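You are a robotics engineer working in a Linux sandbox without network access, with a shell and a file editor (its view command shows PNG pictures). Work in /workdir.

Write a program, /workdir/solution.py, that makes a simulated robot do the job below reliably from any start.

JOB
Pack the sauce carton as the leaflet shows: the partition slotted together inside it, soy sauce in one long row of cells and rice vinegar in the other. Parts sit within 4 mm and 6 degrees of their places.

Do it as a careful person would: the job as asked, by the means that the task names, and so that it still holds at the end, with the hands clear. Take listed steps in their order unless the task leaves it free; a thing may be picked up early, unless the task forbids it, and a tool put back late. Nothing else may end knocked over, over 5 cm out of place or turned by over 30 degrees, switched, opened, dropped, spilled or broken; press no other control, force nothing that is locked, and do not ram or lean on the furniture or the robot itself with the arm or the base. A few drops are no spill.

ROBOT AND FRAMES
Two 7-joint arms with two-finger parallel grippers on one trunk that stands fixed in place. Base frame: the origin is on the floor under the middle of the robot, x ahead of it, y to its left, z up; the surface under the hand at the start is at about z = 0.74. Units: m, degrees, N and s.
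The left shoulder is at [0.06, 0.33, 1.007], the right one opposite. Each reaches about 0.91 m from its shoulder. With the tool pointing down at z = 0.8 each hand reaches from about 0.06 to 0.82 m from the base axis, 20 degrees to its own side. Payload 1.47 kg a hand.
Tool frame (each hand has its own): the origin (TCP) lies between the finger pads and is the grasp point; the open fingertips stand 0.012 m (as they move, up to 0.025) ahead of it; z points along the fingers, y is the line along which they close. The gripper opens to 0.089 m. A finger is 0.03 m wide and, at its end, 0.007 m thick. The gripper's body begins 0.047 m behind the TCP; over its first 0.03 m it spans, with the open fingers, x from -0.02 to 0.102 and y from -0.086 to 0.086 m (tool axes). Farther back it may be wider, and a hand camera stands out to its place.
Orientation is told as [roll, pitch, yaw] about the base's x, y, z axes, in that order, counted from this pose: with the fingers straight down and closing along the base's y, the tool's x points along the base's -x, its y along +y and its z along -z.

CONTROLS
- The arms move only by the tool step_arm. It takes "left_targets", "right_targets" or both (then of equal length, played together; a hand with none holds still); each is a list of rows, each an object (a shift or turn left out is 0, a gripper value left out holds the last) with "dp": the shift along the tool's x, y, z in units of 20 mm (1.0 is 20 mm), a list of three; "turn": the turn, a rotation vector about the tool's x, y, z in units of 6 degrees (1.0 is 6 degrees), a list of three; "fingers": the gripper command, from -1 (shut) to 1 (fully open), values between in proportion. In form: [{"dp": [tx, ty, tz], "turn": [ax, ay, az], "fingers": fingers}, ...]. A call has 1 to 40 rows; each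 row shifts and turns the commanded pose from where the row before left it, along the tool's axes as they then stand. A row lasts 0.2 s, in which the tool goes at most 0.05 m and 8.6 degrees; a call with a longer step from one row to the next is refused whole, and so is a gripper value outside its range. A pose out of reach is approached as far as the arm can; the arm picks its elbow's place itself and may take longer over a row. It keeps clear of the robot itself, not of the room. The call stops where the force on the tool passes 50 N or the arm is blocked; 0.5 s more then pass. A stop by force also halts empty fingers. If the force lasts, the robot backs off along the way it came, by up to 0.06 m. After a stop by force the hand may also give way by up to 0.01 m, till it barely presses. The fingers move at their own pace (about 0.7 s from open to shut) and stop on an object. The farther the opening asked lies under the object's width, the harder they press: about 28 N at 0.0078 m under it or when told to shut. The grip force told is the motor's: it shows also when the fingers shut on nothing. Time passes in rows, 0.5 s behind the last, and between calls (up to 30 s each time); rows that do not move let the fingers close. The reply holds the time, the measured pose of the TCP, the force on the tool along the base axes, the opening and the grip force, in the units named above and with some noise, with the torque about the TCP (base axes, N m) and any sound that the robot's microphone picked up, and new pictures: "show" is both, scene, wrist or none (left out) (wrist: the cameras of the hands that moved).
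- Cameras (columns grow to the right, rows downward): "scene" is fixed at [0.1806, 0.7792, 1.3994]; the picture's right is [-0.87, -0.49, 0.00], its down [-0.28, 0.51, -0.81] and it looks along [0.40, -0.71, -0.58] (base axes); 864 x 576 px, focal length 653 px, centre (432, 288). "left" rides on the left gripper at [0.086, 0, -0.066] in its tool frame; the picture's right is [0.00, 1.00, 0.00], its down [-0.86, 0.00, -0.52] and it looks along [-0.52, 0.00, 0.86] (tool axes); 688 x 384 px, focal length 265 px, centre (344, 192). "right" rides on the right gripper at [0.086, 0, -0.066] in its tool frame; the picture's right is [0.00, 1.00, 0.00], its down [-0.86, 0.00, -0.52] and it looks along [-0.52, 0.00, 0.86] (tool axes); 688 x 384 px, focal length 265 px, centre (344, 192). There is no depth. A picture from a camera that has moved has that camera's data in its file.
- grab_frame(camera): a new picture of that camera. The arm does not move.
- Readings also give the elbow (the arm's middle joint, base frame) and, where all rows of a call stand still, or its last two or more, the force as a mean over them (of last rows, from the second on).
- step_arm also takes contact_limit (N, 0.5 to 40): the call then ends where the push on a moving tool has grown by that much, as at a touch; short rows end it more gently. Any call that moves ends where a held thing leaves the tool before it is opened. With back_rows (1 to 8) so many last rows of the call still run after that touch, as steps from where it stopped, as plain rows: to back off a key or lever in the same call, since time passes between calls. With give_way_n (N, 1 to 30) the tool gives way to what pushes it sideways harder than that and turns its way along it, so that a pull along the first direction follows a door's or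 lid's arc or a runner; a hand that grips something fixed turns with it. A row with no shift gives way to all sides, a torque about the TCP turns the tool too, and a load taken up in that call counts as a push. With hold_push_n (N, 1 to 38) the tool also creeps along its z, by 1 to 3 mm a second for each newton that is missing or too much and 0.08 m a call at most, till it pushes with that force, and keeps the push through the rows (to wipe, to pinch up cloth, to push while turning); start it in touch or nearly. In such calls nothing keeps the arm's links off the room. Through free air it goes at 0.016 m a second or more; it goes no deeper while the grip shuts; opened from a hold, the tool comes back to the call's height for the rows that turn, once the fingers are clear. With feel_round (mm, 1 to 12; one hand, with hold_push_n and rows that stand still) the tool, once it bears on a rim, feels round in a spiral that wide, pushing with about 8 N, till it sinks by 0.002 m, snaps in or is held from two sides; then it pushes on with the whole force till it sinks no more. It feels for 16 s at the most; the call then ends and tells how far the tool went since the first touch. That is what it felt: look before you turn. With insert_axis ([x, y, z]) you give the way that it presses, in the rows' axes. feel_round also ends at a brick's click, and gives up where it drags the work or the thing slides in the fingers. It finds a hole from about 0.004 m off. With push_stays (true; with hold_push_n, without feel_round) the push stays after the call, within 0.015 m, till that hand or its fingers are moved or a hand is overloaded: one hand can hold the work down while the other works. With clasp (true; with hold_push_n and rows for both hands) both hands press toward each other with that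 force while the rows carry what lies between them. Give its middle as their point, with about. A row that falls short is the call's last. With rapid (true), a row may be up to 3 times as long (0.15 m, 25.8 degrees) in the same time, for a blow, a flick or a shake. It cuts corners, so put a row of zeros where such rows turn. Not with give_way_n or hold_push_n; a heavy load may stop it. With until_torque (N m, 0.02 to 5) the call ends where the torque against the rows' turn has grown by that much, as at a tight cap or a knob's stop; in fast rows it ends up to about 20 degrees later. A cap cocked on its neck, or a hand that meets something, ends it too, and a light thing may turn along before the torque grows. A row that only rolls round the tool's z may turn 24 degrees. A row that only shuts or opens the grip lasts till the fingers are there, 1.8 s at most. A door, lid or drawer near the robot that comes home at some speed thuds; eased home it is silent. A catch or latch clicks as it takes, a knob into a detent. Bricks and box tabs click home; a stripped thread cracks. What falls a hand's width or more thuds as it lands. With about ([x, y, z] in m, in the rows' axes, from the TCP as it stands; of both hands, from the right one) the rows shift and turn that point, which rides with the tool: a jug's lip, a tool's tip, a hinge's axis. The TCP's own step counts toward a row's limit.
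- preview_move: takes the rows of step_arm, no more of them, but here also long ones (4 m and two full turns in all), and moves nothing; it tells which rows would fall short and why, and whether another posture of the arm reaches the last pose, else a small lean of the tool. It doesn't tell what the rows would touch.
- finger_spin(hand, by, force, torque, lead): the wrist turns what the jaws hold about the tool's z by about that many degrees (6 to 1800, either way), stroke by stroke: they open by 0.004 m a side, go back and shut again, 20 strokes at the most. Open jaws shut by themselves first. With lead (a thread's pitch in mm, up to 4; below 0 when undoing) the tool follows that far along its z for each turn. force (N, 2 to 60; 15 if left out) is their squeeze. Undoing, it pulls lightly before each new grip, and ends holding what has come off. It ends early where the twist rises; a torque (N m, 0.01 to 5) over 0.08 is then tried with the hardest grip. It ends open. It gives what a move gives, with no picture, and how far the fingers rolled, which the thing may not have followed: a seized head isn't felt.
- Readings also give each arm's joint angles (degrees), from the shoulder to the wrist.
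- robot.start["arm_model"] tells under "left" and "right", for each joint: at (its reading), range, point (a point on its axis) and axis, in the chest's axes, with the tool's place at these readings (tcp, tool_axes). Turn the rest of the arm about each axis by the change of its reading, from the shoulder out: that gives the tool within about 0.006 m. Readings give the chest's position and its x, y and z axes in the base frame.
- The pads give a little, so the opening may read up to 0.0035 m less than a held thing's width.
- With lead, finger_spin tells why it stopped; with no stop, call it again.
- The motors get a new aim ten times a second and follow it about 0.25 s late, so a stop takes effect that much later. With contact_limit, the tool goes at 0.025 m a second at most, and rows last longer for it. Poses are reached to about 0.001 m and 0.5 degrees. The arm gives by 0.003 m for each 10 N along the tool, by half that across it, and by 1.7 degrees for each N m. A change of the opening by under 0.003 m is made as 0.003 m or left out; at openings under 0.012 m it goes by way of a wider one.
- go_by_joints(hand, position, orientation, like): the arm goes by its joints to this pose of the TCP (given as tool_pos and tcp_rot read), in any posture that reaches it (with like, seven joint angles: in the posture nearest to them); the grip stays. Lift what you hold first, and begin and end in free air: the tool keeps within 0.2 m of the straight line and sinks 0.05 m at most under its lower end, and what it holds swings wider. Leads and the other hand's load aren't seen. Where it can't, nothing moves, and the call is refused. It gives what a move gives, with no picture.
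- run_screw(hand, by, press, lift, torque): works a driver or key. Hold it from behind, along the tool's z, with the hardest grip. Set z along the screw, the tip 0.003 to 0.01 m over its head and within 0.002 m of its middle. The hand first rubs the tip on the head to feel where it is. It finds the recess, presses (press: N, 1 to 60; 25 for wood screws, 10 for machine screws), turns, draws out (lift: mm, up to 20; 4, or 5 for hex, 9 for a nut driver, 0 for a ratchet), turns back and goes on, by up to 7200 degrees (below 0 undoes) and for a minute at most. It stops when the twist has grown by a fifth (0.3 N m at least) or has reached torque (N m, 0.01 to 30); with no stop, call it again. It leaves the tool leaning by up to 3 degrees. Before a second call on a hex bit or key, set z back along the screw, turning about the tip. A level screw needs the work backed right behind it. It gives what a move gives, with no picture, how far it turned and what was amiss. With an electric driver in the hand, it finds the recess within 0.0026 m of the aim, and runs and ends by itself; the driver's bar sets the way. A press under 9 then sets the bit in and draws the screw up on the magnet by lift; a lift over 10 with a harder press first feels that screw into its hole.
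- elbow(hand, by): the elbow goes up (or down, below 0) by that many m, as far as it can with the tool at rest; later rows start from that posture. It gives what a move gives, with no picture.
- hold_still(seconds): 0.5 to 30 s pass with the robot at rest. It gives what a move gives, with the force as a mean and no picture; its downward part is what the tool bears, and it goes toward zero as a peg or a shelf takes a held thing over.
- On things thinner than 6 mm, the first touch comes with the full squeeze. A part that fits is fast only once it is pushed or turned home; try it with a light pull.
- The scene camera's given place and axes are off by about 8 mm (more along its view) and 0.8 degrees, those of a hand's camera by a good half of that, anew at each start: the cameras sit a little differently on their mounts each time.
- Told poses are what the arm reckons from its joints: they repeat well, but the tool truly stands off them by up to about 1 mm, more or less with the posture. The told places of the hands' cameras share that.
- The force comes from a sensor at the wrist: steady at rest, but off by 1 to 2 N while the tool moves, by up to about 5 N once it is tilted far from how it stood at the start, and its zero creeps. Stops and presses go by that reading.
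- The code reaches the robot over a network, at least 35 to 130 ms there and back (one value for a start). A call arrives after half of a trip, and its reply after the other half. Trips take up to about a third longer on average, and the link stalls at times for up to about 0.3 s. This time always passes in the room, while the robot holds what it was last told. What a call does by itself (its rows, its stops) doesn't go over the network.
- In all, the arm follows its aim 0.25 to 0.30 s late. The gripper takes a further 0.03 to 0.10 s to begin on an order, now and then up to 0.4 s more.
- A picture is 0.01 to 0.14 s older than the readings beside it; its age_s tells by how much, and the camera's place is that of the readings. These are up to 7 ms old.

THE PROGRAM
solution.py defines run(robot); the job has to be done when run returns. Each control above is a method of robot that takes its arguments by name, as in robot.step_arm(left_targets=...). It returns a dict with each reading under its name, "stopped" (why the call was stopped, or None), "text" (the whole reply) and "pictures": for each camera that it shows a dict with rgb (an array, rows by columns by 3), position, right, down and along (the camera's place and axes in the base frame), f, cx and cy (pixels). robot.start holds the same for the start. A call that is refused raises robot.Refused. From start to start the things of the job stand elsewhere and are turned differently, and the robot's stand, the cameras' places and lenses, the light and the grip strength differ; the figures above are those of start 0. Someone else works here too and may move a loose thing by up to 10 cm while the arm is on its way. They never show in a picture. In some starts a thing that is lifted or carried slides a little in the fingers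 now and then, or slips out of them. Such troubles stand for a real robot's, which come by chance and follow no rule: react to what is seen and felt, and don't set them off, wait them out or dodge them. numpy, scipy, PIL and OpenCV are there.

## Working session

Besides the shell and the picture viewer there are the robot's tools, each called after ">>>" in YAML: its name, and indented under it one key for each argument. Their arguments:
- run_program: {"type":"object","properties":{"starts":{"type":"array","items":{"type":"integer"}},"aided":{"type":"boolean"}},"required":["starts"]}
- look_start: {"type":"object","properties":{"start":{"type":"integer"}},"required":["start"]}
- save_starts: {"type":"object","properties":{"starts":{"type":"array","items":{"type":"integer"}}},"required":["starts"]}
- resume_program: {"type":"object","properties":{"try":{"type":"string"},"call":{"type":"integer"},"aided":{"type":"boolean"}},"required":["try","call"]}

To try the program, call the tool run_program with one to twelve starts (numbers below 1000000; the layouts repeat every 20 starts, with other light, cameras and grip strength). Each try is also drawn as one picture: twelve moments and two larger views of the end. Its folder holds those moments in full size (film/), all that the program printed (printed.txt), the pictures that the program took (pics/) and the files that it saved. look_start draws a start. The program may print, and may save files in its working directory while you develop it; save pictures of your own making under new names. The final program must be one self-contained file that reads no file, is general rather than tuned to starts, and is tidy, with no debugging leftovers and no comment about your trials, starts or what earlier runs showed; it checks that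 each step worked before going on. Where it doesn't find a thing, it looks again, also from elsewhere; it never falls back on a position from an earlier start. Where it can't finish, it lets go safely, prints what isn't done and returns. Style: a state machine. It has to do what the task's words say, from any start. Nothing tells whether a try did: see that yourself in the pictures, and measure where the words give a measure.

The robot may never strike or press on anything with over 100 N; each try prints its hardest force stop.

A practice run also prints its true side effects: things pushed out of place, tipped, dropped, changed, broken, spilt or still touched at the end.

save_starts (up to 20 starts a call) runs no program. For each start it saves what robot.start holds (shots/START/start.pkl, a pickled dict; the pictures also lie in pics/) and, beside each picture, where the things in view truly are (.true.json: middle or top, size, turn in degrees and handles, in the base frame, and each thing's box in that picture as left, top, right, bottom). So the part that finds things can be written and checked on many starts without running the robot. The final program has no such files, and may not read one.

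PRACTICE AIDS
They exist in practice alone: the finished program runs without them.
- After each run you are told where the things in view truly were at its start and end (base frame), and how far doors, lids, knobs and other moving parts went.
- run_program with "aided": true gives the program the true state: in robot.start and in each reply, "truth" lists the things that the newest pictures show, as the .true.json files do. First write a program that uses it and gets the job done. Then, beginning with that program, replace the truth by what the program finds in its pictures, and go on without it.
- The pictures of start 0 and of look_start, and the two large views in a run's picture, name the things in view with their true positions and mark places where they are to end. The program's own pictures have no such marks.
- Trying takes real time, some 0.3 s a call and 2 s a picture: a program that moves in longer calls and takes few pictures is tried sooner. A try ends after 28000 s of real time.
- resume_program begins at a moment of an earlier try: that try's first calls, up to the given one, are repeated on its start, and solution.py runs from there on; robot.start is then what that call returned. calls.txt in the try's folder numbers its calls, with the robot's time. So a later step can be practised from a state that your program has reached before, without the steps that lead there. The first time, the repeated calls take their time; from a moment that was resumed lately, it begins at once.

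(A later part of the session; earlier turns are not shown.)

```bash
cd /workdir/dev; cat src/f_packer.py
```

```text
# ----------------------------------------------------------------------------------
# The state machine
# ----------------------------------------------------------------------------------
class State(Enum):
    SET_OUT = auto()        # both arms to their rest poses
    SURVEY = auto()         # look over the table; find the carton, the holder and the leaflet
    EXAMINE = auto()        # look closer, calibrate the cameras, take stock of the parts
    CHOOSE = auto()         # plan the next step of the leaflet
    PULL_CARTON = auto()    # slide the empty carton into reach
    SEEK = auto()           # look for a strip that has fallen
    GATHER = auto()         # take it up
    HAND_OVER = auto()      # pass it to the other hand, which takes it by its top edge
    PICK = auto()
    CARRY = auto()
    INSERT = auto()
    RELEASE = auto()
    CHECK = auto()          # see that the part is in its place
    RECOVER = auto()        # get clear after a setback
    INSPECT = auto()        # look over the full carton
    FINISH = auto()         # let go of anything held, and clear the hands
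    DONE = auto()


# Rounds of table points to look at, each with the wrist's wind. A later round is made
# only while something is missing.
SURVEY_ROUNDS = [
    (180, {"right": [(0.45, -0.50), (0.79, -0.38), (0.62, -0.10), (0.44, -0.20)],
           "left": [(0.45, 0.43), (0.70, 0.40), (0.77, 0.08), (0.46, 0.06)]}),
    (215, {"right": [(0.42, -0.28), (0.68, -0.60), (0.76, -0.12)], "left": [(0.44, 0.24), (0.74, 0.42), (0.64, -0.06)]}),
    (140, {"right": [(0.44, -0.58), (0.66, -0.30), (0.60, 0.06)], "left": [(0.46, 0.54), (0.68, 0.24), (0.46, 0.04)]}),
]
CARTON_VIEWS = [(75, 12, 0.27), (180, 20, 0.25), (285, 12, 0.27)]     # wind, pitch, distance
SPARE_VIEWS = [(120, 25, 0.29), (240, 25, 0.29), (180, 35, 0.31)]
HOLDER_VIEWS = [(180, 20, 0.27), (95, 15, 0.25)]
RING = (60, 120, 180, 240, 300)         # winds for looking at something from all sides
RETRY_SHIFTS = (0, 0.0015, -0.0015)     # along a strip, for each try to put it down
PLACE_TOLERANCE = 0.0035
TURN_TOLERANCE = 4.5
MAX_SETBACKS = 25


class Packer:
    def __init__(self, robot):
        self.robot = robot
        self.arms = [Arm(robot, "left"), Arm(robot, "right")]
        self.arm = self.arms[0]     # the one at work; the other one rests
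        self.world = World()
        self.views = []
        self.rounds = 0             # of looking, since anything was last moved
        self.setbacks = 0
        self.job = None
        self.grip = None
        self.rescue = None
        self.rescues_tried = 0      # since a part was last packed
        self.lost_at = None         # where a part last left the hand
        self.blocked = 0            # times that the held part has failed to go in
        self.faults = []

    def run(self):
        state = State.SET_OUT
        while state is not State.DONE:
            try:
                state = getattr(self, state.name.lower())()
            except (Setback, self.robot.Refused) as setback:
                print(f"{state.name}: {setback}")
                self.setbacks += 1
                state = State.RECOVER if self.setbacks <= MAX_SETBACKS + 3 else State.FINISH

    # ---- Moving and looking --------------------------------------------------------
    def load(self, arm):
        """The grip or the rescue whose part this arm holds, if any."""
        if self.grip and arm is self.job.arm:
            return self.grip
        return self.rescue if self.rescue and arm is self.rescue.arm and self.rescue.is_held() else None

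    def travel(self, arm, goal, opening=None):
        laden = self.load(arm)
        balls = laden_balls(laden.part, laden.held) if laden else gripper_balls(max(arm.opening, opening or 0))
        path = route(self.world, arm, arm.aim, goal, balls, SLIDE_ROOM if laden else 0.0)
        if not path:
            raise Setback(f"the {arm.side} arm has no free way")
        # Down among the bottles the hand goes by feel, in case something is not where it is thought to be.
        depth = TABLE + BOTTLE_HEIGHT + 0.005 - lowest(moved_balls(goal.frame, balls))
        above = highest(arm, goal, min([arm.aim, *path][-2].p[2], goal.p[2] + depth))
        arm.go(*path[:-1], above, opening=opening)
        if not same_pose(above, goal) and arm.go(goal, touch=8):
            raise Setback(f"the {arm.side} hand met something on its way down")
        arm.raise_elbow()

    def rest(self, arm):
        self.travel(arm, arm.rest_pose(arm.aim.pitch if self.load(arm) else 0.0))

    def use(self, arm):
        if arm is not self.arm:
            self.rest(self.arm)
        self.arm = arm

    def look_at(self, arm, target, ways):
        """Pictures of the target, in those of the ways (wind, pitch, distance) that the arm can take."""
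        views = []
        for pose in filter(None, (viewpoint(self.world, arm, target, *way) for way in ways)):
            self.use(arm)
            self.travel(arm, pose, FULL_OPENING)
            views.append(arm.look())
        return views

    def free_arms(self):
        """The arms that hold nothing, the one at work first."""
        arms = [arm for arm in self.arms if not self.load(arm)]
        return sorted(arms, key=lambda arm: arm is not self.arm)

    def hulls(self, *without):
        """What may hide things, the part in the hand included."""
        held = Part(self.grip.part.kind, self.job.arm.tool @ self.grip.held).hulls() if self.grip else []
        return self.world.without(*without).hulls() + held

    def refit_carton(self, views, window, support=0.6):
        """Place the carton anew, in those directions that the pictures fix well; False
        if it is not within `window` mm of where it was."""
        before = self.world.carton
        fit = fit_outline(views, RIM, before, self.hulls(), (window, window, window / 2))
        if fit.seen >= 12 and fit.support > support:
            change = before.inverse() @ fit.frame
            self.world.move_carton(nudged(before, np.array([*change.p[:2] * 1000, change.yaw]) * (fit.doubt < 0.5)))
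        return fit.seen < 12 or fit.support > support

    def refit_holder(self, views, window):
        """Place the holder anew, and the strips in it along with it."""
        world = self.world
        fit = fit_outline(views, HOLDER_TOP, world.holder, self.hulls(), (window, window, window / 2))
        if fit.seen >= 12 and fit.support > 0.4:
            for part in world.loose(*STRIP_LENGTH):
                part.frame = part.frame if part.fallen else fit.frame @ world.holder.inverse() @ part.frame
            world.holder = fit.frame

    def check_bystanders(self, view):
        """A setback if the picture shows bare table where a loose bottle should stand."""
        for part in self.world.loose(*SAUCES):
            core = part.frame.to_world([[0, 0, z] for z in np.arange(0.02, 0.14, 0.01)])
            if (colour_at([view], "table", core, self.hulls(part)) or 0) > 0.6:
                raise Setback(f"a {NAMES[part.kind]} has moved")

    def needs(self, *kinds):
        """How many parts of these kinds are neither packed, nor held, nor found."""
        held = self.grip is not None and self.grip.part.kind in kinds
        return sum(seat.kind in kinds for seat in self.world.open_seats()) - len(self.world.loose(*kinds)) - held

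    def strips_to_go(self):
        return any(seat.kind in STRIP_LENGTH for seat in self.world.open_seats())

    def look_again(self, missing):
        if self.rounds < len(SURVEY_ROUNDS):
            return State.SURVEY
        self.faults.append(missing)
        return State.FINISH

    # ---- Finding the things --------------------------------------------------------
    def set_out(self):
        for arm in self.arms:
            arm.straighten()
        return State.SURVEY

    def survey(self):
        world = self.world
        if self.rounds == 0:
            self.views = []
        wind, points = SURVEY_ROUNDS[self.rounds]
        for arm in self.free_arms():
            for point in points[arm.side]:
                self.views += self.look_at(arm, at_height(point, TABLE), [(wind, 31, 0.47)])
        self.rounds += 1
        holder = find_box(self.views, HOLDER, HOLDER_TOP)
        if not holder and self.strips_to_go():
            return self.look_again("the strip holder was not found")
        world.holder = holder or world.holder
        contents = [world.carton.to_local(hull) for part in world.packed() for hull in part.hulls()]
        carton = find_box(self.views, CARTON, RIM, contents, world.holder)
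        if not carton:
            return self.look_again("the carton was not found")
        world.move_carton(carton)
        world.leaflet = find_leaflet(self.views) or world.leaflet
        return State.EXAMINE

    def examine(self):
        world, close = self.world, []
        for arm in self.free_arms():
            nearest_to_holder = arm is min(self.arms, key=lambda arm: gap(arm.shoulder, world.holder.p))
            views = []
            if not arm.calibrated or not close:
                views += self.look_at(arm, world.carton.p + CARTON[2] * UP, CARTON_VIEWS)
            if self.strips_to_go() and nearest_to_holder:
                views += self.look_at(arm, world.holder.p + STRIP_HEIGHT * UP, HOLDER_VIEWS)
            if not arm.calibrated:
                views += self.calibrate(arm, views)
            close += views
        if not self.refit_carton(close, 16, 0.4):
            return self.look_again("the carton was not found")
        if self.grip:
            return State.CARRY
        self.take_stock(self.views + close, close)
        return State.CHOOSE

    def calibrate(self, arm, close):
        """Calibrate a hand's camera; returns the pictures that it took in addition."""
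        world, more = self.world, []
        for ways in ([], SPARE_VIEWS):
            more += self.look_at(arm, world.carton.p + CARTON[2] * UP, ways)
            views = [view for view in self.views if view.side == arm.side] + close + more
            mount = calibrate(views, [(RIM, world.carton), (HOLDER_TOP, world.holder)], self.hulls())
            if mount:
                arm.mount, arm.calibrated = mount, True
                return more
        raise Setback(f"the {arm.side} camera does not see enough of the carton")

    def take_stock(self, views, close):
        world = self.world
        world.parts = world.packed() if len(world.packed()) > 1 else []     # by itself, the long strip may have tipped
        world.leaflet = find_leaflet(views) or world.leaflet
        world.bare = find_bare_table(views)
        for seat in world.open_seats():
            if seat.kind == world.open_seats()[0].kind:
                frame = sight(close, Part(seat.kind, seat.frame(world.carton)), self.hulls(), 3)
                world.parts += [Part(seat.kind, frame, seat)] if frame else []
        if self.strips_to_go():
            self.refit_holder(close, 16)
            fillings = [[sight_slot(close, holder, *slot) for slot in HOLDER_SLOTS]
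                        for holder in (world.holder, world.holder @ upright(ORIGIN, 180))]
            world.parts += max(([part for part in filling if part] for filling in fillings), key=len)
        hulls = self.hulls()
        for kind in SAUCES:
            found = [part for part in find_standing(views, kind, hulls)
                     if all(gap(part.frame.p, other.frame.p) > 0.02 for other in world.packed() if not other.is_strip)]
            world.parts += found[:self.needs(kind)]
        for kind in SAUCES:
            world.parts += find_lying(views, kind, self.hulls(), self.needs(kind)) if self.needs(kind) else []

    # ---- Choosing ------------------------------------------------------------------
    def choose(self):
        world = self.world
        if not world.open_seats():
            return State.INSPECT
        if self.needs(*STRIP_LENGTH):
            return State.SEEK
        if self.needs(*SAUCES) and 0 < self.rounds < len(SURVEY_ROUNDS):
            return State.SURVEY
        if not world.packed() and not seats_in_reach(world, self.arms, world.carton, 0.006):
            return State.PULL_CARTON
        self.rescue = plan_rescue(world, self.arms, self.rescues_tried // 2)
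        if self.rescue:
            return State.GATHER
        self.job = plan_packing(world, self.arms)
        if not self.job:
            kind = world.open_seats()[0].kind
            return self.look_again(f"the next {NAMES[kind]} " + ("is out of reach" if world.loose(kind) else "was not found"))
        return State.PICK

    def pull_carton(self):
        """Hook the shut fingers behind a wall and draw the carton along."""
        plan = plan_pull(self.world, self.arms)
        if not plan:
            return self.look_again("the carton is out of reach")
        arm, pose, shift = plan
        self.use(arm)
        self.rounds = 0
        self.travel(arm, pose.shifted(LOOK_RISE * UP), 0.0)
        before = self.world.carton
        if not self.refit_carton([arm.look()], 8) or gap(before.p, self.world.carton.p) > 0.005:
            raise Setback("the carton has moved")
        if arm.go(pose, pose.shifted(shift), touch=8):
            raise Setback("the carton does not slide")
        back = pose.shifted(shift - 0.008 * unit(shift))
        arm.go(back, back.shifted(LOOK_RISE * UP), speed=0.08)
        return State.SURVEY

    # ---- A fallen strip ------------------------------------------------------------
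    def seek(self):
        """Look from all sides where the strip was lost, in later rounds round the carton
        and the holder, and then closer at whatever looks like it."""
        world = self.world
        face = Face(next(kind for kind in STRIP_LENGTH if self.needs(kind)))
        places = [world.holder.p if self.lost_at is None else self.lost_at, world.carton.p, world.holder.p]
        place = at_height(places[max(self.rounds - 1, 0)], TABLE + 0.05)
        arm = min(self.arms, key=lambda arm: gap(arm.shoulder, place) - 0.1 * arm.sign)
        views = self.views[-8:] + self.look_at(arm, place, [(wind, -10, 0.32) for wind in RING])
        for frame in find_fallen([EdgeView(view, known_lines(world)) for view in views], face, world):
            close = self.look_at(arm, frame.to_world(STRIP_HEIGHT / 2 * UP), [facing(arm, frame, wind) for wind in RING])
            frame, score = face.refine([EdgeView(view, known_lines(world)) for view in close or views], frame, [4] * 6)
            self.note(frame, score)
            if score > 0.35 and face.is_possible(world, frame.p[None], frame.R[None])[0]:
                world.parts.append(Part(face.kind, frame, fallen=True))
                return State.CHOOSE
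        return self.look_again(f"a {NAMES[face.kind]} was not found")

    def gather(self):
        rescue = self.rescue
        arm, part = rescue.arm, rescue.part
        self.use(arm)
        self.rounds, self.job, self.lost_at = 0, None, part.frame.p
        self.rescues_tried += 1
< truncated lines 300-350 >
....reach_in(taker, grasp)
        if not is_holding(taker, CARD):
            raise Setback(f"the {taker.side} hand missed the {NAMES[carry.part.kind]}")
        giver.set_fingers(giver.opening + 0.004 if rescue.pinch else FACE_OPENING)
        back = giver.aim.shifted(-0.012 * giver.tool.R[:, 2])
        giver.go(back, speed=0.03)
        giver.go(back.shifted(-0.07 * giver.tool.R[:, 2]))
        self.take_on(carry)
        self.rest(giver)
        return State.CARRY

    def take_on(self, carry):
        self.job, self.arm, self.rescue = carry, carry.arm, None
        self.grip, self.blocked = Grip(carry.part, carry.held, carry.arm.look()), 0

    def give_up_rescue(self):
        """Put a strip that is in the fingers back where it lay, and let go of it."""
        rescue, self.rescue = self.rescue, None
        arm, taker = rescue.arm, rescue.carry.arm
        if rescue.meeting and gap(taker.tool.p, rescue.meeting.p) < 0.25:
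            if is_holding(taker, CARD) and not rescue.is_held():
                return self.take_on(rescue.carry)
            taker.set_fingers(0.030)
            taker.go(taker.aim.shifted(-0.08 * taker.tool.R[:, 2]), taker.rest_pose())
        if not rescue.is_held():
            self.lost_at = arm.tool.p
        elif arm.miss(rescue.way_in()[-1]) > 0.01:
            self.travel(arm, rescue.way_in()[-1].shifted(rescue.way_out()))
            arm.go(rescue.way_in()[-1], touch=3)
        arm.set_fingers(rescue.opening)

    def note(self, frame, score):
        pass

    # ---- Handling one part ---------------------------------------------------------
    def pick(self):
        job, world = self.job, self.world
        arm, part = job.arm, job.part
        self.use(arm)
        self.rounds = 0
        self.travel(arm, job.pick.shifted(LOOK_RISE * UP), jaw_width(part, job.held))
        view = arm.look()
        self.locate(part, view)
        self.check_bystanders(view)
        pick = min(hand_poses(arm, part, job.held, part.frame), key=lambda pose: abs(pose.yaw - job.pick.yaw))
        if not is_free(world.without(part), arm, pick, 0.04, arm.opening, 0.0):
            raise Setback(f"the {NAMES[part.kind]} can't be taken as planned")
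        arm.settle(pick.shifted(0.04 * UP))
        if arm.go(arm.corrected(pick), touch=6):
            raise Setback(f"the hand met something on its way down to the {NAMES[part.kind]}")
        arm.set_fingers(0.0)
        view = arm.look()
        if not self.is_holding(part):
            raise Setback(f"the fingers missed the {NAMES[part.kind]}")
        part.frame = pick.frame @ job.held
        off = arm.tool.p - pick.p
        hand = replace(pick, p=arm.tool.p - (off @ pick.frame.R[:, 1]) * pick.frame.R[:, 1], pitch=arm.pose.pitch)
        self.grip, self.blocked = Grip(part, hand.frame.inverse() @ part.frame, view), 0
        world.parts.remove(part)
        arm.go(arm.aim.shifted(LIFT * UP), speed=0.05)
        return State.CARRY

    def locate(self, part, view):
        """Place the part anew from the picture taken just over it."""
        if part.is_lying:
            time_to_roll = [view, self.arm.look()]
            found = [find_lying([view], part.kind, self.hulls(part), 1) for view in time_to_roll]
            middles = [parts[0].frame.to_world(0.07 * UP) for parts in found if parts] + [part.frame.to_world(0.07 * UP)]
            frame = found[1][0].frame if len(middles) == 3 and np.ptp(middles, axis=0).max() < 0.02 else None
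        else:
            if part.is_strip and box_distance(part.frame.p[None], self.world.holder, HOLDER)[0] < 0:
                self.refit_holder([view], 5)
            frame = sight([view], part, self.hulls(part), 10 if part.is_strip else 18)
        if not frame:
            raise Setback(f"the {NAMES[part.kind]} is not where it was")
        part.frame = frame

    def is_holding(self, part):
        return is_holding(self.job.arm, CARD if part.is_strip else 2 * (BOTTLE_RADIUS if part.is_lying else CAP_RADIUS))

    def follow_part(self):
        """Take a picture and see how the part sits in the fingers. One that hangs badly
        is taken back to where it stood, to be gripped anew."""
        job, grip = self.job, self.grip
        view = job.arm.look()
        if not self.is_holding(grip.part):
            raise Setback(f"the {NAMES[grip.part.kind]} has slipped out")
        if not grip.part.is_lying and not (grip.follow(view) and abs(grip.tilt) < 4 and grip.slide < 0.02):
            self.turn_back()
        return view

    def turn_back(self):
        if self.job.seat:
            self.job.seat, self.job.target, self.blocked = None, self.grip.part.frame, 0

    def placing(self):
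        """The hand's pose that puts the held part in its place, as things stand now."""
        job, grip = self.job, self.grip
        if job.seat:
            job.target = job.seat.frame(self.world.carton)
        poses = placings(self.world, job.arm, grip.part, grip.held, job.target, job.seat)
        if not poses:
            raise Setback(f"the {NAMES[grip.part.kind]} can't be put in its place")
        if gap(job.arm.aim.p, poses[0].p) < 0.015:
            return min(poses, key=lambda pose: abs(pose.yaw - job.arm.aim.yaw))
        return poses[0]

    def carry(self):
        job, arm = self.job, self.job.arm
        self.use(arm)
        self.follow_part()
        seat, hover = job.seat, self.placing().shifted(hover_rise(job.part, job.seat) * UP)
        self.travel(arm, highest(arm, hover, hover.p[2] + SLIDE_ROOM))
        view = self.follow_part()
        if seat and not self.refit_carton([view], 6):
            self.rounds = 0
            self.setbacks += 1
            return State.SURVEY
        return State.INSERT if job.seat is seat else State.CARRY

    def insert(self):
        """Lower the part until it touches. If that is too early, go up and aim anew."""
        job, grip, arm = self.job, self.grip, self.job.arm
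        part, place = grip.part, self.placing()
        hover = place.shifted(hover_rise(part, job.seat) * UP)
        lower = {"long": self.lower_long, "short": self.lower_short}.get(part.kind, self.lower) if job.seat else self.lower
        if lower(place, hover.shifted(-0.008 * UP)):
            return State.RELEASE
        self.blocked += 1
        arm.go(arm.aim.at_height(hover.p[2]), speed=0.05)
        if self.blocked == len(RETRY_SHIFTS):
            self.blocked = 0
            raise Setback(f"the {NAMES[part.kind]} does not go down into its place")
        return State.CARRY

    def feel_down(self, place, *path):
        """Go along the path until something touches; how high over its place that leaves the hand."""
        arm = self.job.arm
        arm.go(*map(arm.corrected, path), touch=2.5 if self.grip.part.is_strip else 4.0)
        return arm.tool.p[2] - place.p[2]

    def lower(self, place, above):
        """Straight down. The touch may come a little early, if the part has slid in the fingers."""
        part = self.grip.part
        shift = RETRY_SHIFTS[self.blocked] * heading(place.yaw) if part.is_strip else ORIGIN
        self.job.arm.settle(above.shifted(shift))
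        height = self.feel_down(place, place.shifted(shift - (0.014 if part.is_lying else 0.006) * UP))
        return height < (0.012 if part.is_strip else 0.030)

    def lower_long(self, place, above):
        """The long strip has a millimetre to spare at each end. Dip one end in, bring it
        up against its wall, and only then level the strip."""
        arm, held, rim = self.job.arm, self.grip.held, CARTON[2] - CARD
        seated = place.frame @ held

        def hand(along, rise, tilt):
            return pose_of(seated @ Frame(np.array([along, 0, rise]), turned(pitch=tilt)) @ held.inverse(), place.yaw)

        arm.settle(hand(-0.005, above.p[2] - place.p[2] + 0.004, 4))
        if self.feel_down(place, hand(-0.005, rim, 4)) > rim + 0.003:
            return False
        arm.go(*map(arm.corrected, [hand(0.003, rim, 4), hand(0.002, rim - 0.002, 3)]), speed=0.02)
        self.world.move_carton(Frame(seated.to_world([0.002, 0, -CARD]), self.world.carton.R))
        return self.feel_down(place, hand(0.002, rim - 0.010, 0), hand(0.002, -0.006, 0)) < 0.012

    def lower_short(self, place, above):
        """Come down beside the crossing, where the short strip's slot straddles the long
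        strip and keeps it upright, and slide along to the long strip's slot. It then goes
        down until the fingers meet the long strip."""
        arm, half = self.job.arm, STRIP_HEIGHT / 2
        shift = RETRY_SHIFTS[self.blocked] * heading(place.yaw)
        beside = shift + 0.010 * heading(place.yaw + 90)
        arm.settle(above.shifted(beside))
        height = self.feel_down(place, place.shifted(beside + (half - 0.004) * UP))
        self.heights = [height]
        if height > half + 0.010:
            return False
        arm.settle(place.shifted(beside + (height + 0.003) * UP))
        final = self.feel_down(place, place.shifted(shift + (height + 0.003) * UP), place.shifted(shift - 0.004 * UP))
        self.heights += [final]
        return final < height - 0.005

    def release(self):
        job, arm, part = self.job, self.job.arm, self.job.part
        if part.kind == "long" and job.seat:
            self.let_stand(arm, part)
        falls = part.kind == "short" and job.seat
        arm.set_fingers(0.016 if falls else jaw_width(part, job.held))
        self.grip = None
        part.frame = job.target
        self.world.parts.append(part)
        arm.go(highest(arm, arm.aim, arm.aim.p[2] + (0.04 if falls else LOOK_RISE)), speed=0.08)
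        if falls:
            self.press_home(arm)
        return State.CHECK

    def let_stand(self, arm, part):
        """The long strip stands on its 4 mm edge and tips easily. Ease the fingers open
        round it, and shut them again for as long as it comes to rest against one."""
        standing = upright(at_height((arm.tool @ self.grip.held).p, TABLE + CARD), arm.pose.yaw)

        def offset():
            fit = fit_outline([arm.look()], STRIP_TOP["long"], standing, window=(0, 9, 0))
            return standing.to_local(fit.frame.p)[1] if fit.support > 0.5 else np.nan

        held_at = offset()
        for attempt in range(14):
            for opening, seconds in ((0.007, 2.0), (0.0125, 1.5)):
                arm.set_fingers(opening)
                arm.wait(seconds)
            first = offset()
            if abs(first - held_at) < 0.0022 and abs(offset() - first) < 0.0004:
                return
            arm.set_fingers(0.0)
            if attempt % 2:
                down = arm.aim
                arm.go(down.shifted(0.004 * UP), speed=0.04)
                arm.go(down.shifted(-0.003 * UP), touch=2.5)
        raise Setback("the long strip does not stand by itself")

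    def press_home(self, arm):
        """Press lightly on the crossing, and feel that the short strip is all the way down."""
        arm.set_fingers(0.0)
        above = arm.aim
        flush = above.shifted((PARTITION_TOP - lowest(moved_balls(above.frame, gripper_balls(0.0)))) * UP)
        arm.go(flush.shifted(-0.003 * UP), touch=3.0)
        self.proud = arm.tool.p[2] - flush.p[2]
        arm.go(above, speed=0.08, opening=0.030)

    def check(self):
        job, arm, part = self.job, self.job.arm, self.job.part
        view = arm.look()
        if job.seat:
            if not self.refit_carton([view], 8):
                raise Setback("the carton has moved")
            part.frame = job.seat.frame(self.world.carton)
        frame = sight([view], part, self.hulls(part), 8)
        if not frame:
            self.lost_at = part.frame.p
            raise Setback(f"the {NAMES[part.kind]} does not stand where it was put")
        part.frame = frame
        if job.seat:
            if self.is_seated(part, job.seat):
                part.seat, self.rescues_tried = job.seat, 0
            else:
                print(f"CHECK: the {NAMES[part.kind]} is off its place")
                self.setbacks += 1
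                if part.kind == "short":
                    part.seat = job.seat
        self.check_bystanders(view)
        return State.CHOOSE

    def is_seated(self, part, seat):
        place = seat.frame(self.world.carton)
        turn = abs(wrap(part.frame.yaw - place.yaw, 180)) if part.is_strip else 0.0
        return gap(part.frame.p, place.p) < PLACE_TOLERANCE and turn < TURN_TOLERANCE

    # ---- Setbacks and the end ------------------------------------------------------
    def recover(self):
        arm = self.arm
        arm.wait(1.5)
        self.rounds = 0
        if self.rescue:
            self.give_up_rescue()
            arm = self.arm
        if self.grip and not self.is_holding(self.grip.part):
            self.grip, self.lost_at = None, self.job.arm.tool.p
        if not self.load(arm) and self.job and arm is self.job.arm and arm.read("grasp_force") > 10:
            arm.set_fingers(jaw_width(self.job.part, self.job.held))
        arm.go(highest(arm, arm.aim, 1.0), speed=0.08)
        arm.raise_elbow()
        if not self.grip:
            return State.SURVEY if self.setbacks <= MAX_SETBACKS else State.FINISH
        self.grip.failures += 1
        if self.grip.failures >= 2 or self.setbacks > MAX_SETBACKS:
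            self.turn_back()
        return State.CARRY

    def inspect(self):
        world = self.world
        views = self.look_at(self.arm, world.carton.p + STRIP_HEIGHT * UP, [(180, 31, 0.27), (130, 25, 0.27), (230, 25, 0.27)])
        if not self.refit_carton(views, 6):
            raise Setback("the carton has moved")
        self.faults = []
        for part in world.packed():
            frame = sight(views, part, self.hulls(part), 6) or (part.is_strip and part.frame)
            if not frame or not self.is_seated(Part(part.kind, frame), part.seat):
                self.faults.append(f"a {NAMES[part.kind]} is not seen in its place")
        return State.FINISH

    def finish(self):
        for step in (self.let_go, *(lambda arm=arm: self.rest(arm) for arm in self.arms)):
            try:
                step()
            except (Setback, self.robot.Refused) as setback:
                print(f"FINISH: {setback}")
        left = [NAMES[seat.kind] for seat in self.world.open_seats()]
        self.faults += [f"{left.count(name)} x {name} not packed" for name in NAMES.values() if name in left]
        print("Not done: " + "; ".join(self.faults) if self.faults else "The carton is packed.")
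        return State.DONE

    def let_go(self):
        """Set down what is still held, straight below, and open the fingers."""
        if self.grip:
            arm, grip, self.grip = self.job.arm, self.grip, None
            arm.go(arm.aim.shifted((TABLE - (arm.tool @ grip.held).p[2]) * UP), touch=3.0)
            arm.set_fingers(jaw_width(grip.part, grip.held))
            arm.go(highest(arm, arm.aim, 1.0), speed=0.08)


def run(robot):
    Packer(robot).run()
```

```bash
cd /workdir/dev; sed -n 292,356p src/f_packer.py; cat src/c_world.py src/e_grip.py
```

```text
        return self.look_again(f"a {NAMES[face.kind]} was not found")

    def gather(self):
        rescue = self.rescue
        arm, part = rescue.arm, rescue.part
        self.use(arm)
        self.rounds, self.job, self.lost_at = 0, None, part.frame.p
        self.rescues_tried += 1
        self.travel(arm, rescue.way_in()[0], rescue.opening)
        if rescue.pinch:
            self.pinch()
        else:
            self.reach_in(arm, rescue.way_in()[-1])
        if not rescue.is_held():
            raise Setback(f"the fingers missed the fallen {NAMES[part.kind]}")
        self.world.parts.remove(part)
        if not rescue.meeting:
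            self.take_on(rescue.carry)
        if arm.go(arm.aim.shifted(rescue.way_out()), touch=8):
            raise Setback(f"the fallen {NAMES[part.kind]} is caught")
        return State.HAND_OVER if rescue.meeting else State.CARRY

    def reach_in(self, arm, pose):
        """Go along the fingers to a grasp of a strip's faces, and shut them."""
        arm.settle(pose.shifted(-0.04 * pose.frame.R[:, 2]))
        if arm.go(arm.corrected(pose), touch=4) and arm.miss(pose) > 0.008:
            raise Setback("the hand met something on its way to the strip")
        arm.set_fingers(0.0)

    def pinch(self):
        """Come down beside the strip as far as what it lies on, slide one finger into the slot, and shut."""
        rescue, arm, part = self.rescue, self.rescue.arm, self.rescue.part
        frame, score = Face(part.kind).refine([EdgeView(arm.look())], part.frame, [1.5, 0.1, 1.5, 0.1, 1.5, 0.1])
        self.note(frame, score)
        part.frame = frame if score > 0.3 else part.frame
        _, outside, pick = rescue.way_in()
        arm.settle(outside.shifted(0.015 * UP))
        touched = arm.go(arm.corrected(outside.shifted(-0.002 * UP)), touch=3)
        rise = (arm.tool.p[2] - pick.p[2] + 0.001 * touched) * UP
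        if rise[2] > 0.006:
            raise Setback("the hand met something on its way down beside the strip")
        arm.settle(outside.shifted(rise))
        arm.go(arm.corrected(outside.toward(pick, 1.2).shifted(rise)), speed=0.02, touch=4)
        arm.set_fingers(0.0)

    def hand_over(self):
        rescue, carry = self.rescue, self.rescue.carry
        giver, taker = rescue.arm, carry.arm
        self.travel(giver, giver.unwound(pose_of(rescue.meeting @ rescue.held.inverse(), 0)))
        view, strip = giver.look(), giver.tool @ rescue.held
        if not rescue.is_held():
            raise Setback(f"the {NAMES[carry.part.kind]} has slipped out")
        if rescue.pinch:
            frame, score = Face(carry.part.kind).refine([EdgeView(view)], strip, [1.5, 1.5, 1.5, 3, 2, 1])
            self.note(frame, score)
            strip = frame if score > 0.3 else strip
        grasp = taker.unwound(pose_of(strip @ carry.held.inverse(), 0))
        taker.go(grasp.shifted(-0.12 * grasp.frame.R[:, 2]), grasp.shifted(-0.06 * grasp.frame.R[:, 2]), opening=0.030)
        self.reach_in(taker, grasp)
        if not is_holding(taker, CARD):
            raise Setback(f"the {taker.side} hand missed the {NAMES[carry.part.kind]}")
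        giver.set_fingers(giver.opening + 0.004 if rescue.pinch else FACE_OPENING)
        back = giver.aim.shifted(-0.012 * giver.tool.R[:, 2])
        giver.go(back, speed=0.03)
        giver.go(back.shifted(-0.07 * giver.tool.R[:, 2]))
# ----------------------------------------------------------------------------------
# What is on the table, and what a hand may run into
# ----------------------------------------------------------------------------------
@dataclass(frozen=True)
class Seat:
    """The place of a part in the carton, counted in cells from the carton's middle."""
    kind: str
    along: float = 0.0
    across: float = 0.0

    def frame(self, carton):
        return carton @ upright([*(CELL * (self.along, self.across)), CARD], 90 if self.kind == "short" else 0)


SEATS = ([Seat("long")] + [Seat("short", along) for along in (0, 1, -1)]
         + [Seat(kind, along, across) for kind, across in zip(SAUCES, (0.5, -0.5)) for along in (1.5, 0.5, -0.5, -1.5)])


@dataclass(eq=False)
class Part:
    """A strip or a bottle. Its frame stands in the middle of its foot, z up, and for a
    strip x along its length. It has a seat once it is packed."""
    kind: str
    frame: Frame
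    seat: Seat = None
    fallen: bool = False    # a strip that is neither in the holder nor in a seat

    @property
    def is_strip(self):
        return self.kind in STRIP_LENGTH

    @property
    def is_lying(self):
        return self.frame.lean > 20

    @property
    def size(self):
        return np.array([STRIP_LENGTH[self.kind], CARD, STRIP_HEIGHT])

    @property
    def middle(self):
        return self.frame.to_world((STRIP_HEIGHT if self.is_strip else BOTTLE_HEIGHT) / 2 * UP)

    def balls(self):
        """Balls (x, y, z, radius) in its own frame that together stand for its shape."""
        if self.is_strip:
            half = STRIP_LENGTH[self.kind] / 2 - CARD
            return np.array([[x, 0, z, CARD] for x in np.linspace(-half, half, 9)
                             for z in np.linspace(CARD, STRIP_HEIGHT - CARD, 4)])
        foot = [[*(0.018 * heading(a))[:2], 0.006, 0.006] for a in range(0, 360, 45)]
        body = [[0, 0, z, BOTTLE_RADIUS] for z in (0.024, 0.05, 0.075)]
        return np.array(foot + body + [[0, 0, z, 0.016] for z in (0.110, 0.138)])

    def hulls(self):
        """The corners of convex bodies that together stand for its shape."""
        if self.is_strip:
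            return [box_corners(self.frame, self.size)]
        rings = [[r * heading(a) + z * UP for a in range(0, 360, 30)] for z, r in BOTTLE_PROFILE]
        return [self.frame.to_world(np.vstack(piece)) for piece in (rings[:4], rings[3:])]

    def distance(self, points):
        if self.is_strip:
            return box_distance(points, self.frame, self.size)
        local = self.frame.to_local(points)
        side = np.hypot(local[:, 0], local[:, 1]) - np.interp(local[:, 2], *BOTTLE_PROFILE.T)
        end = np.abs(local[:, 2] - BOTTLE_HEIGHT / 2) - BOTTLE_HEIGHT / 2
        return np.hypot(np.maximum(side, 0), np.maximum(end, 0)) + np.minimum(np.maximum(side, end), 0)


def box_distance(points, foot, size):
    """The signed distance from a box whose bottom face is centred on the frame `foot`."""
    over = np.abs(foot.to_local(points) - size[2] / 2 * UP) - size / 2
    return np.linalg.norm(np.maximum(over, 0), axis=1) + np.minimum(over.max(axis=1), 0)


def box_corners(foot, size):
    return foot.to_world(size * np.array(list(itertools.product((-0.5, 0.5), (-0.5, 0.5), (0, 1)))))


def carton_walls(carton):
    length, width, height = CARTON
    return ([(carton @ upright([0, side * (width - CARD) / 2, 0]), np.array([length, CARD, height]))
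             for side in (1, -1)]
            + [(carton @ upright([side * (length - CARD) / 2, 0, 0]), np.array([CARD, width, height]))
               for side in (1, -1)])


def leaflet_boxes(leaflet):
    """The slanted board and its base; the leaflet's frame is on its front foot, y to its back."""
    slope = np.degrees(np.arctan2(LEAFLET[1], LEAFLET[2]))
    return [(leaflet @ Frame(ORIGIN, turned(roll=-slope)), np.array([LEAFLET[0], 0.008, np.hypot(*LEAFLET[1:])])),
            (leaflet @ upright([0, LEAFLET_BASE[1] / 2, 0]), LEAFLET_BASE)]


def fingertip(opening):
    """How far the fingertips stand ahead of the tool point."""
    return 0.025 - 0.013 * (opening / FULL_OPENING) ** 2


def gripper_balls(opening):
    """Balls (x, y, z, radius) in the tool frame that stand for the gripper and its camera."""
    half, tip = opening / 2, fingertip(opening)
    finger = [[x, half + r, tip - back, r] for x in (-0.011, 0, 0.011)
              for back, r in ((0.004, 0.004), (0.014, 0.005), (0.026, 0.006), (0.038, 0.007))]
    links = [[x, half + 0.014, tip - 0.052, 0.011] for x in (-0.008, 0.008)]
    links += [[0, 0.028 + 0.7 * half, tip - 0.076, 0.021], [0, 0.038 + 0.5 * half, -0.075, 0.026],
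              [0, 0.018, -0.105, 0.040], [0, 0.018, -0.140, 0.040]]
    side = np.array(finger + links)
    rest = [[0.094, 0, -0.079, 0.028], [0.065, 0, -0.110, 0.020], [-0.060, 0, -0.135, 0.030],
            [0, 0, -0.190, 0.050], [0, 0, -0.250, 0.065]]
    return np.vstack([side, side * [1, -1, 1, 1], rest])


def moved_balls(frame, balls):
    return np.column_stack([frame.to_world(balls[:, :3]), balls[:, 3]])


def lowest(balls):
    return (balls[:, 2] - balls[:, 3]).min()


@dataclass
class World:
    """Where the things were last seen. `bare` lists points with bare table around them."""
    carton: Frame = None
    holder: Frame = None
    leaflet: Frame = None
    parts: list = field(default_factory=list)
    bare: list = field(default_factory=list)

    def loose(self, *kinds):
        return [part for part in self.parts if part.kind in kinds and not part.seat]

    def packed(self):
        return [part for part in self.parts if part.seat]

    def open_seats(self):
        return [seat for seat in SEATS if all(part.seat != seat for part in self.parts)]

    def move_carton(self, carton):
        """Take in a new place of the carton; what is packed goes with it. While it is
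        empty, its y axis (the side of the soy sauce) points away from the robot."""
        if self.packed():
            carton = upright(carton.p, self.carton.yaw + wrap(carton.yaw - self.carton.yaw, 180))
            for part in self.packed():
                part.frame = carton @ self.carton.inverse() @ part.frame
        elif carton.R[:, 1] @ heading(20) < 0:
            carton = carton @ upright(ORIGIN, 180)
        self.carton = carton

    def boxes(self):
        return ((carton_walls(self.carton) if self.carton else [])
                + ([(self.holder, HOLDER)] if self.holder else [])
                + (leaflet_boxes(self.leaflet) if self.leaflet else []))

    def without(self, *parts):
        return replace(self, parts=[part for part in self.parts if part not in parts])

    def hulls(self):
        return [box_corners(*box) for box in self.boxes()] + [hull for part in self.parts for hull in part.hulls()]

    def distance(self, points):
        """The signed distance of each point from the nearest thing."""
        distances = [points[:, 2] - TABLE]
        distances += [box_distance(points, *box) for box in self.boxes()]
        distances += [part.distance(points) for part in self.parts]
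        return np.min(distances, axis=0)

    def clearance(self, balls):
        """The smallest gap between these balls and anything on the table."""
        return float((self.distance(balls[:, :3]) - balls[:, 3]).min())

    def clearance_along(self, poses, balls):
        steps = [poses[0]] + waypoints(poses, 0.012, 6.0)
        return self.clearance(np.vstack([moved_balls(pose.frame, balls) for pose in steps]))


# ----------------------------------------------------------------------------------
# Following a part in the hand
# ----------------------------------------------------------------------------------
def surface_lines(part, toward):
    """Lines of points on a part, in its own frame, that a camera on the side `toward`
    sees: along a strip's top edge, or up a bottle and over its cap."""
    if part.is_strip:
        half = STRIP_LENGTH[part.kind] / 2
        return np.array([[[x, y, STRIP_HEIGHT] for x in np.arange(-half, half, 0.0007)] for y in (-0.001, 0, 0.001)])
    side = [(np.interp(z, *BOTTLE_PROFILE.T), z) for z in np.arange(0.002, BOTTLE_HEIGHT, 0.001)]
    top = [(r, BOTTLE_HEIGHT) for r in np.arange(CAP_RADIUS, -CAP_RADIUS - 0.002, -0.001)]
    return np.array([[r * heading(bearing(toward) + turn * np.sign(r)) + z * UP for r, z in side + top]
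                     for turn in (-30, -15, 0, 15, 30)])


class Grip:
    """A part in a hand; `held` is its frame in the tool frame. A slide in the fingers
    shows against the picture that was taken when they shut."""

    def __init__(self, part, held, view):
        self.part, self.held, self.first = part, held, held
        self.slide = self.tilt = 0.0
        self.failures = 0
        lines = surface_lines(part, held.R[0])
        self.lines = held.to_world(lines)
        pixels = view.project(view.tool.to_world(self.lines))
        inside = ((pixels > 4) & (pixels < np.array(view.rgb.shape[1::-1]) - 5)).all(axis=-1)
        way = unit(view.mount.p - self.lines)
        rays = self.lines[..., None, :] + np.arange(0.004, 0.13, 0.006)[:, None] * way[..., None, :]
        hidden = Part(part.kind, held).distance(rays.reshape(-1, 3)).reshape(rays.shape[:-1]).min(axis=-1) < 0.0005
        self.seen = inside & ~hidden
        self.looks = self.sample(view, self.lines[None])[0]

    def sample(self, view, placed):
        """The changes of colour along the lines, as a unit vector for each placing of them."""
        pixels = view.project(view.tool.to_world(placed)).astype(np.float32)
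        values = cv2.remap(view.log_colour, pixels.reshape(len(pixels), -1, 2), None, cv2.INTER_LINEAR)
        values = values.reshape(*pixels.shape[:-1], 3)
        steps = np.tanh((values[:, :, 2:] - values[:, :, :-2]) / 0.3) * (self.seen[:, 2:] & self.seen[:, :-2])[..., None]
        return unit(steps.reshape(len(steps), -1))

    def move(self, shift, drop, tilt):
        """A slide in the fingers: sideways and down in mm, and a tilt between the pads."""
        down = -self.first.R[:, 2]
        return Frame((shift * np.cross([0, 1, 0], down) + drop * down) / 1000, turned(pitch=tilt))

    def best_slide(self, view, ranges):
        """The slide within the ranges that explains the picture best, and how well."""
        tried = np.array(list(itertools.product(*ranges)))
        scores = np.concatenate([self.sample(view, np.array([self.move(*slide).to_world(self.lines) for slide in batch]))
                                 @ self.looks for batch in np.array_split(tried, len(tried) // 100 + 1)])
        best = np.argmax(scores - np.abs(tried) @ [0.01, 0.002, 0.01])
        return tried[best], scores[best]

    def follow(self, view):
        """Update `held` from a new picture. False if the part can't be made out in it."""
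        if self.part.is_strip:
            searches = [(np.arange(-3, 3.1, 0.5), np.arange(-3, 14.1, 0.5), np.arange(-3, 3.1, 0.5)),
                        (np.arange(-4, 4.1, 1.0), np.arange(-6, 30.1, 1.0), np.arange(-15, 15.1, 0.75))]
        else:
            searches = [([0.0], np.arange(-2, 34.1, 1.0), np.arange(-8, 8.1, 0.5))]
        for ranges in searches:
            rough, _ = self.best_slide(view, ranges)
            slide, score = self.best_slide(view, [value + np.linspace(-0.5, 0.5, 7) * (len(tried) > 1)
                                                  for value, tried in zip(rough, ranges)])
            self.score = score
            if score > 0.45:
                self.held, self.slide, self.tilt = self.move(*slide) @ self.first, slide[1] / 1000, slide[2]
                return True
        return False
```

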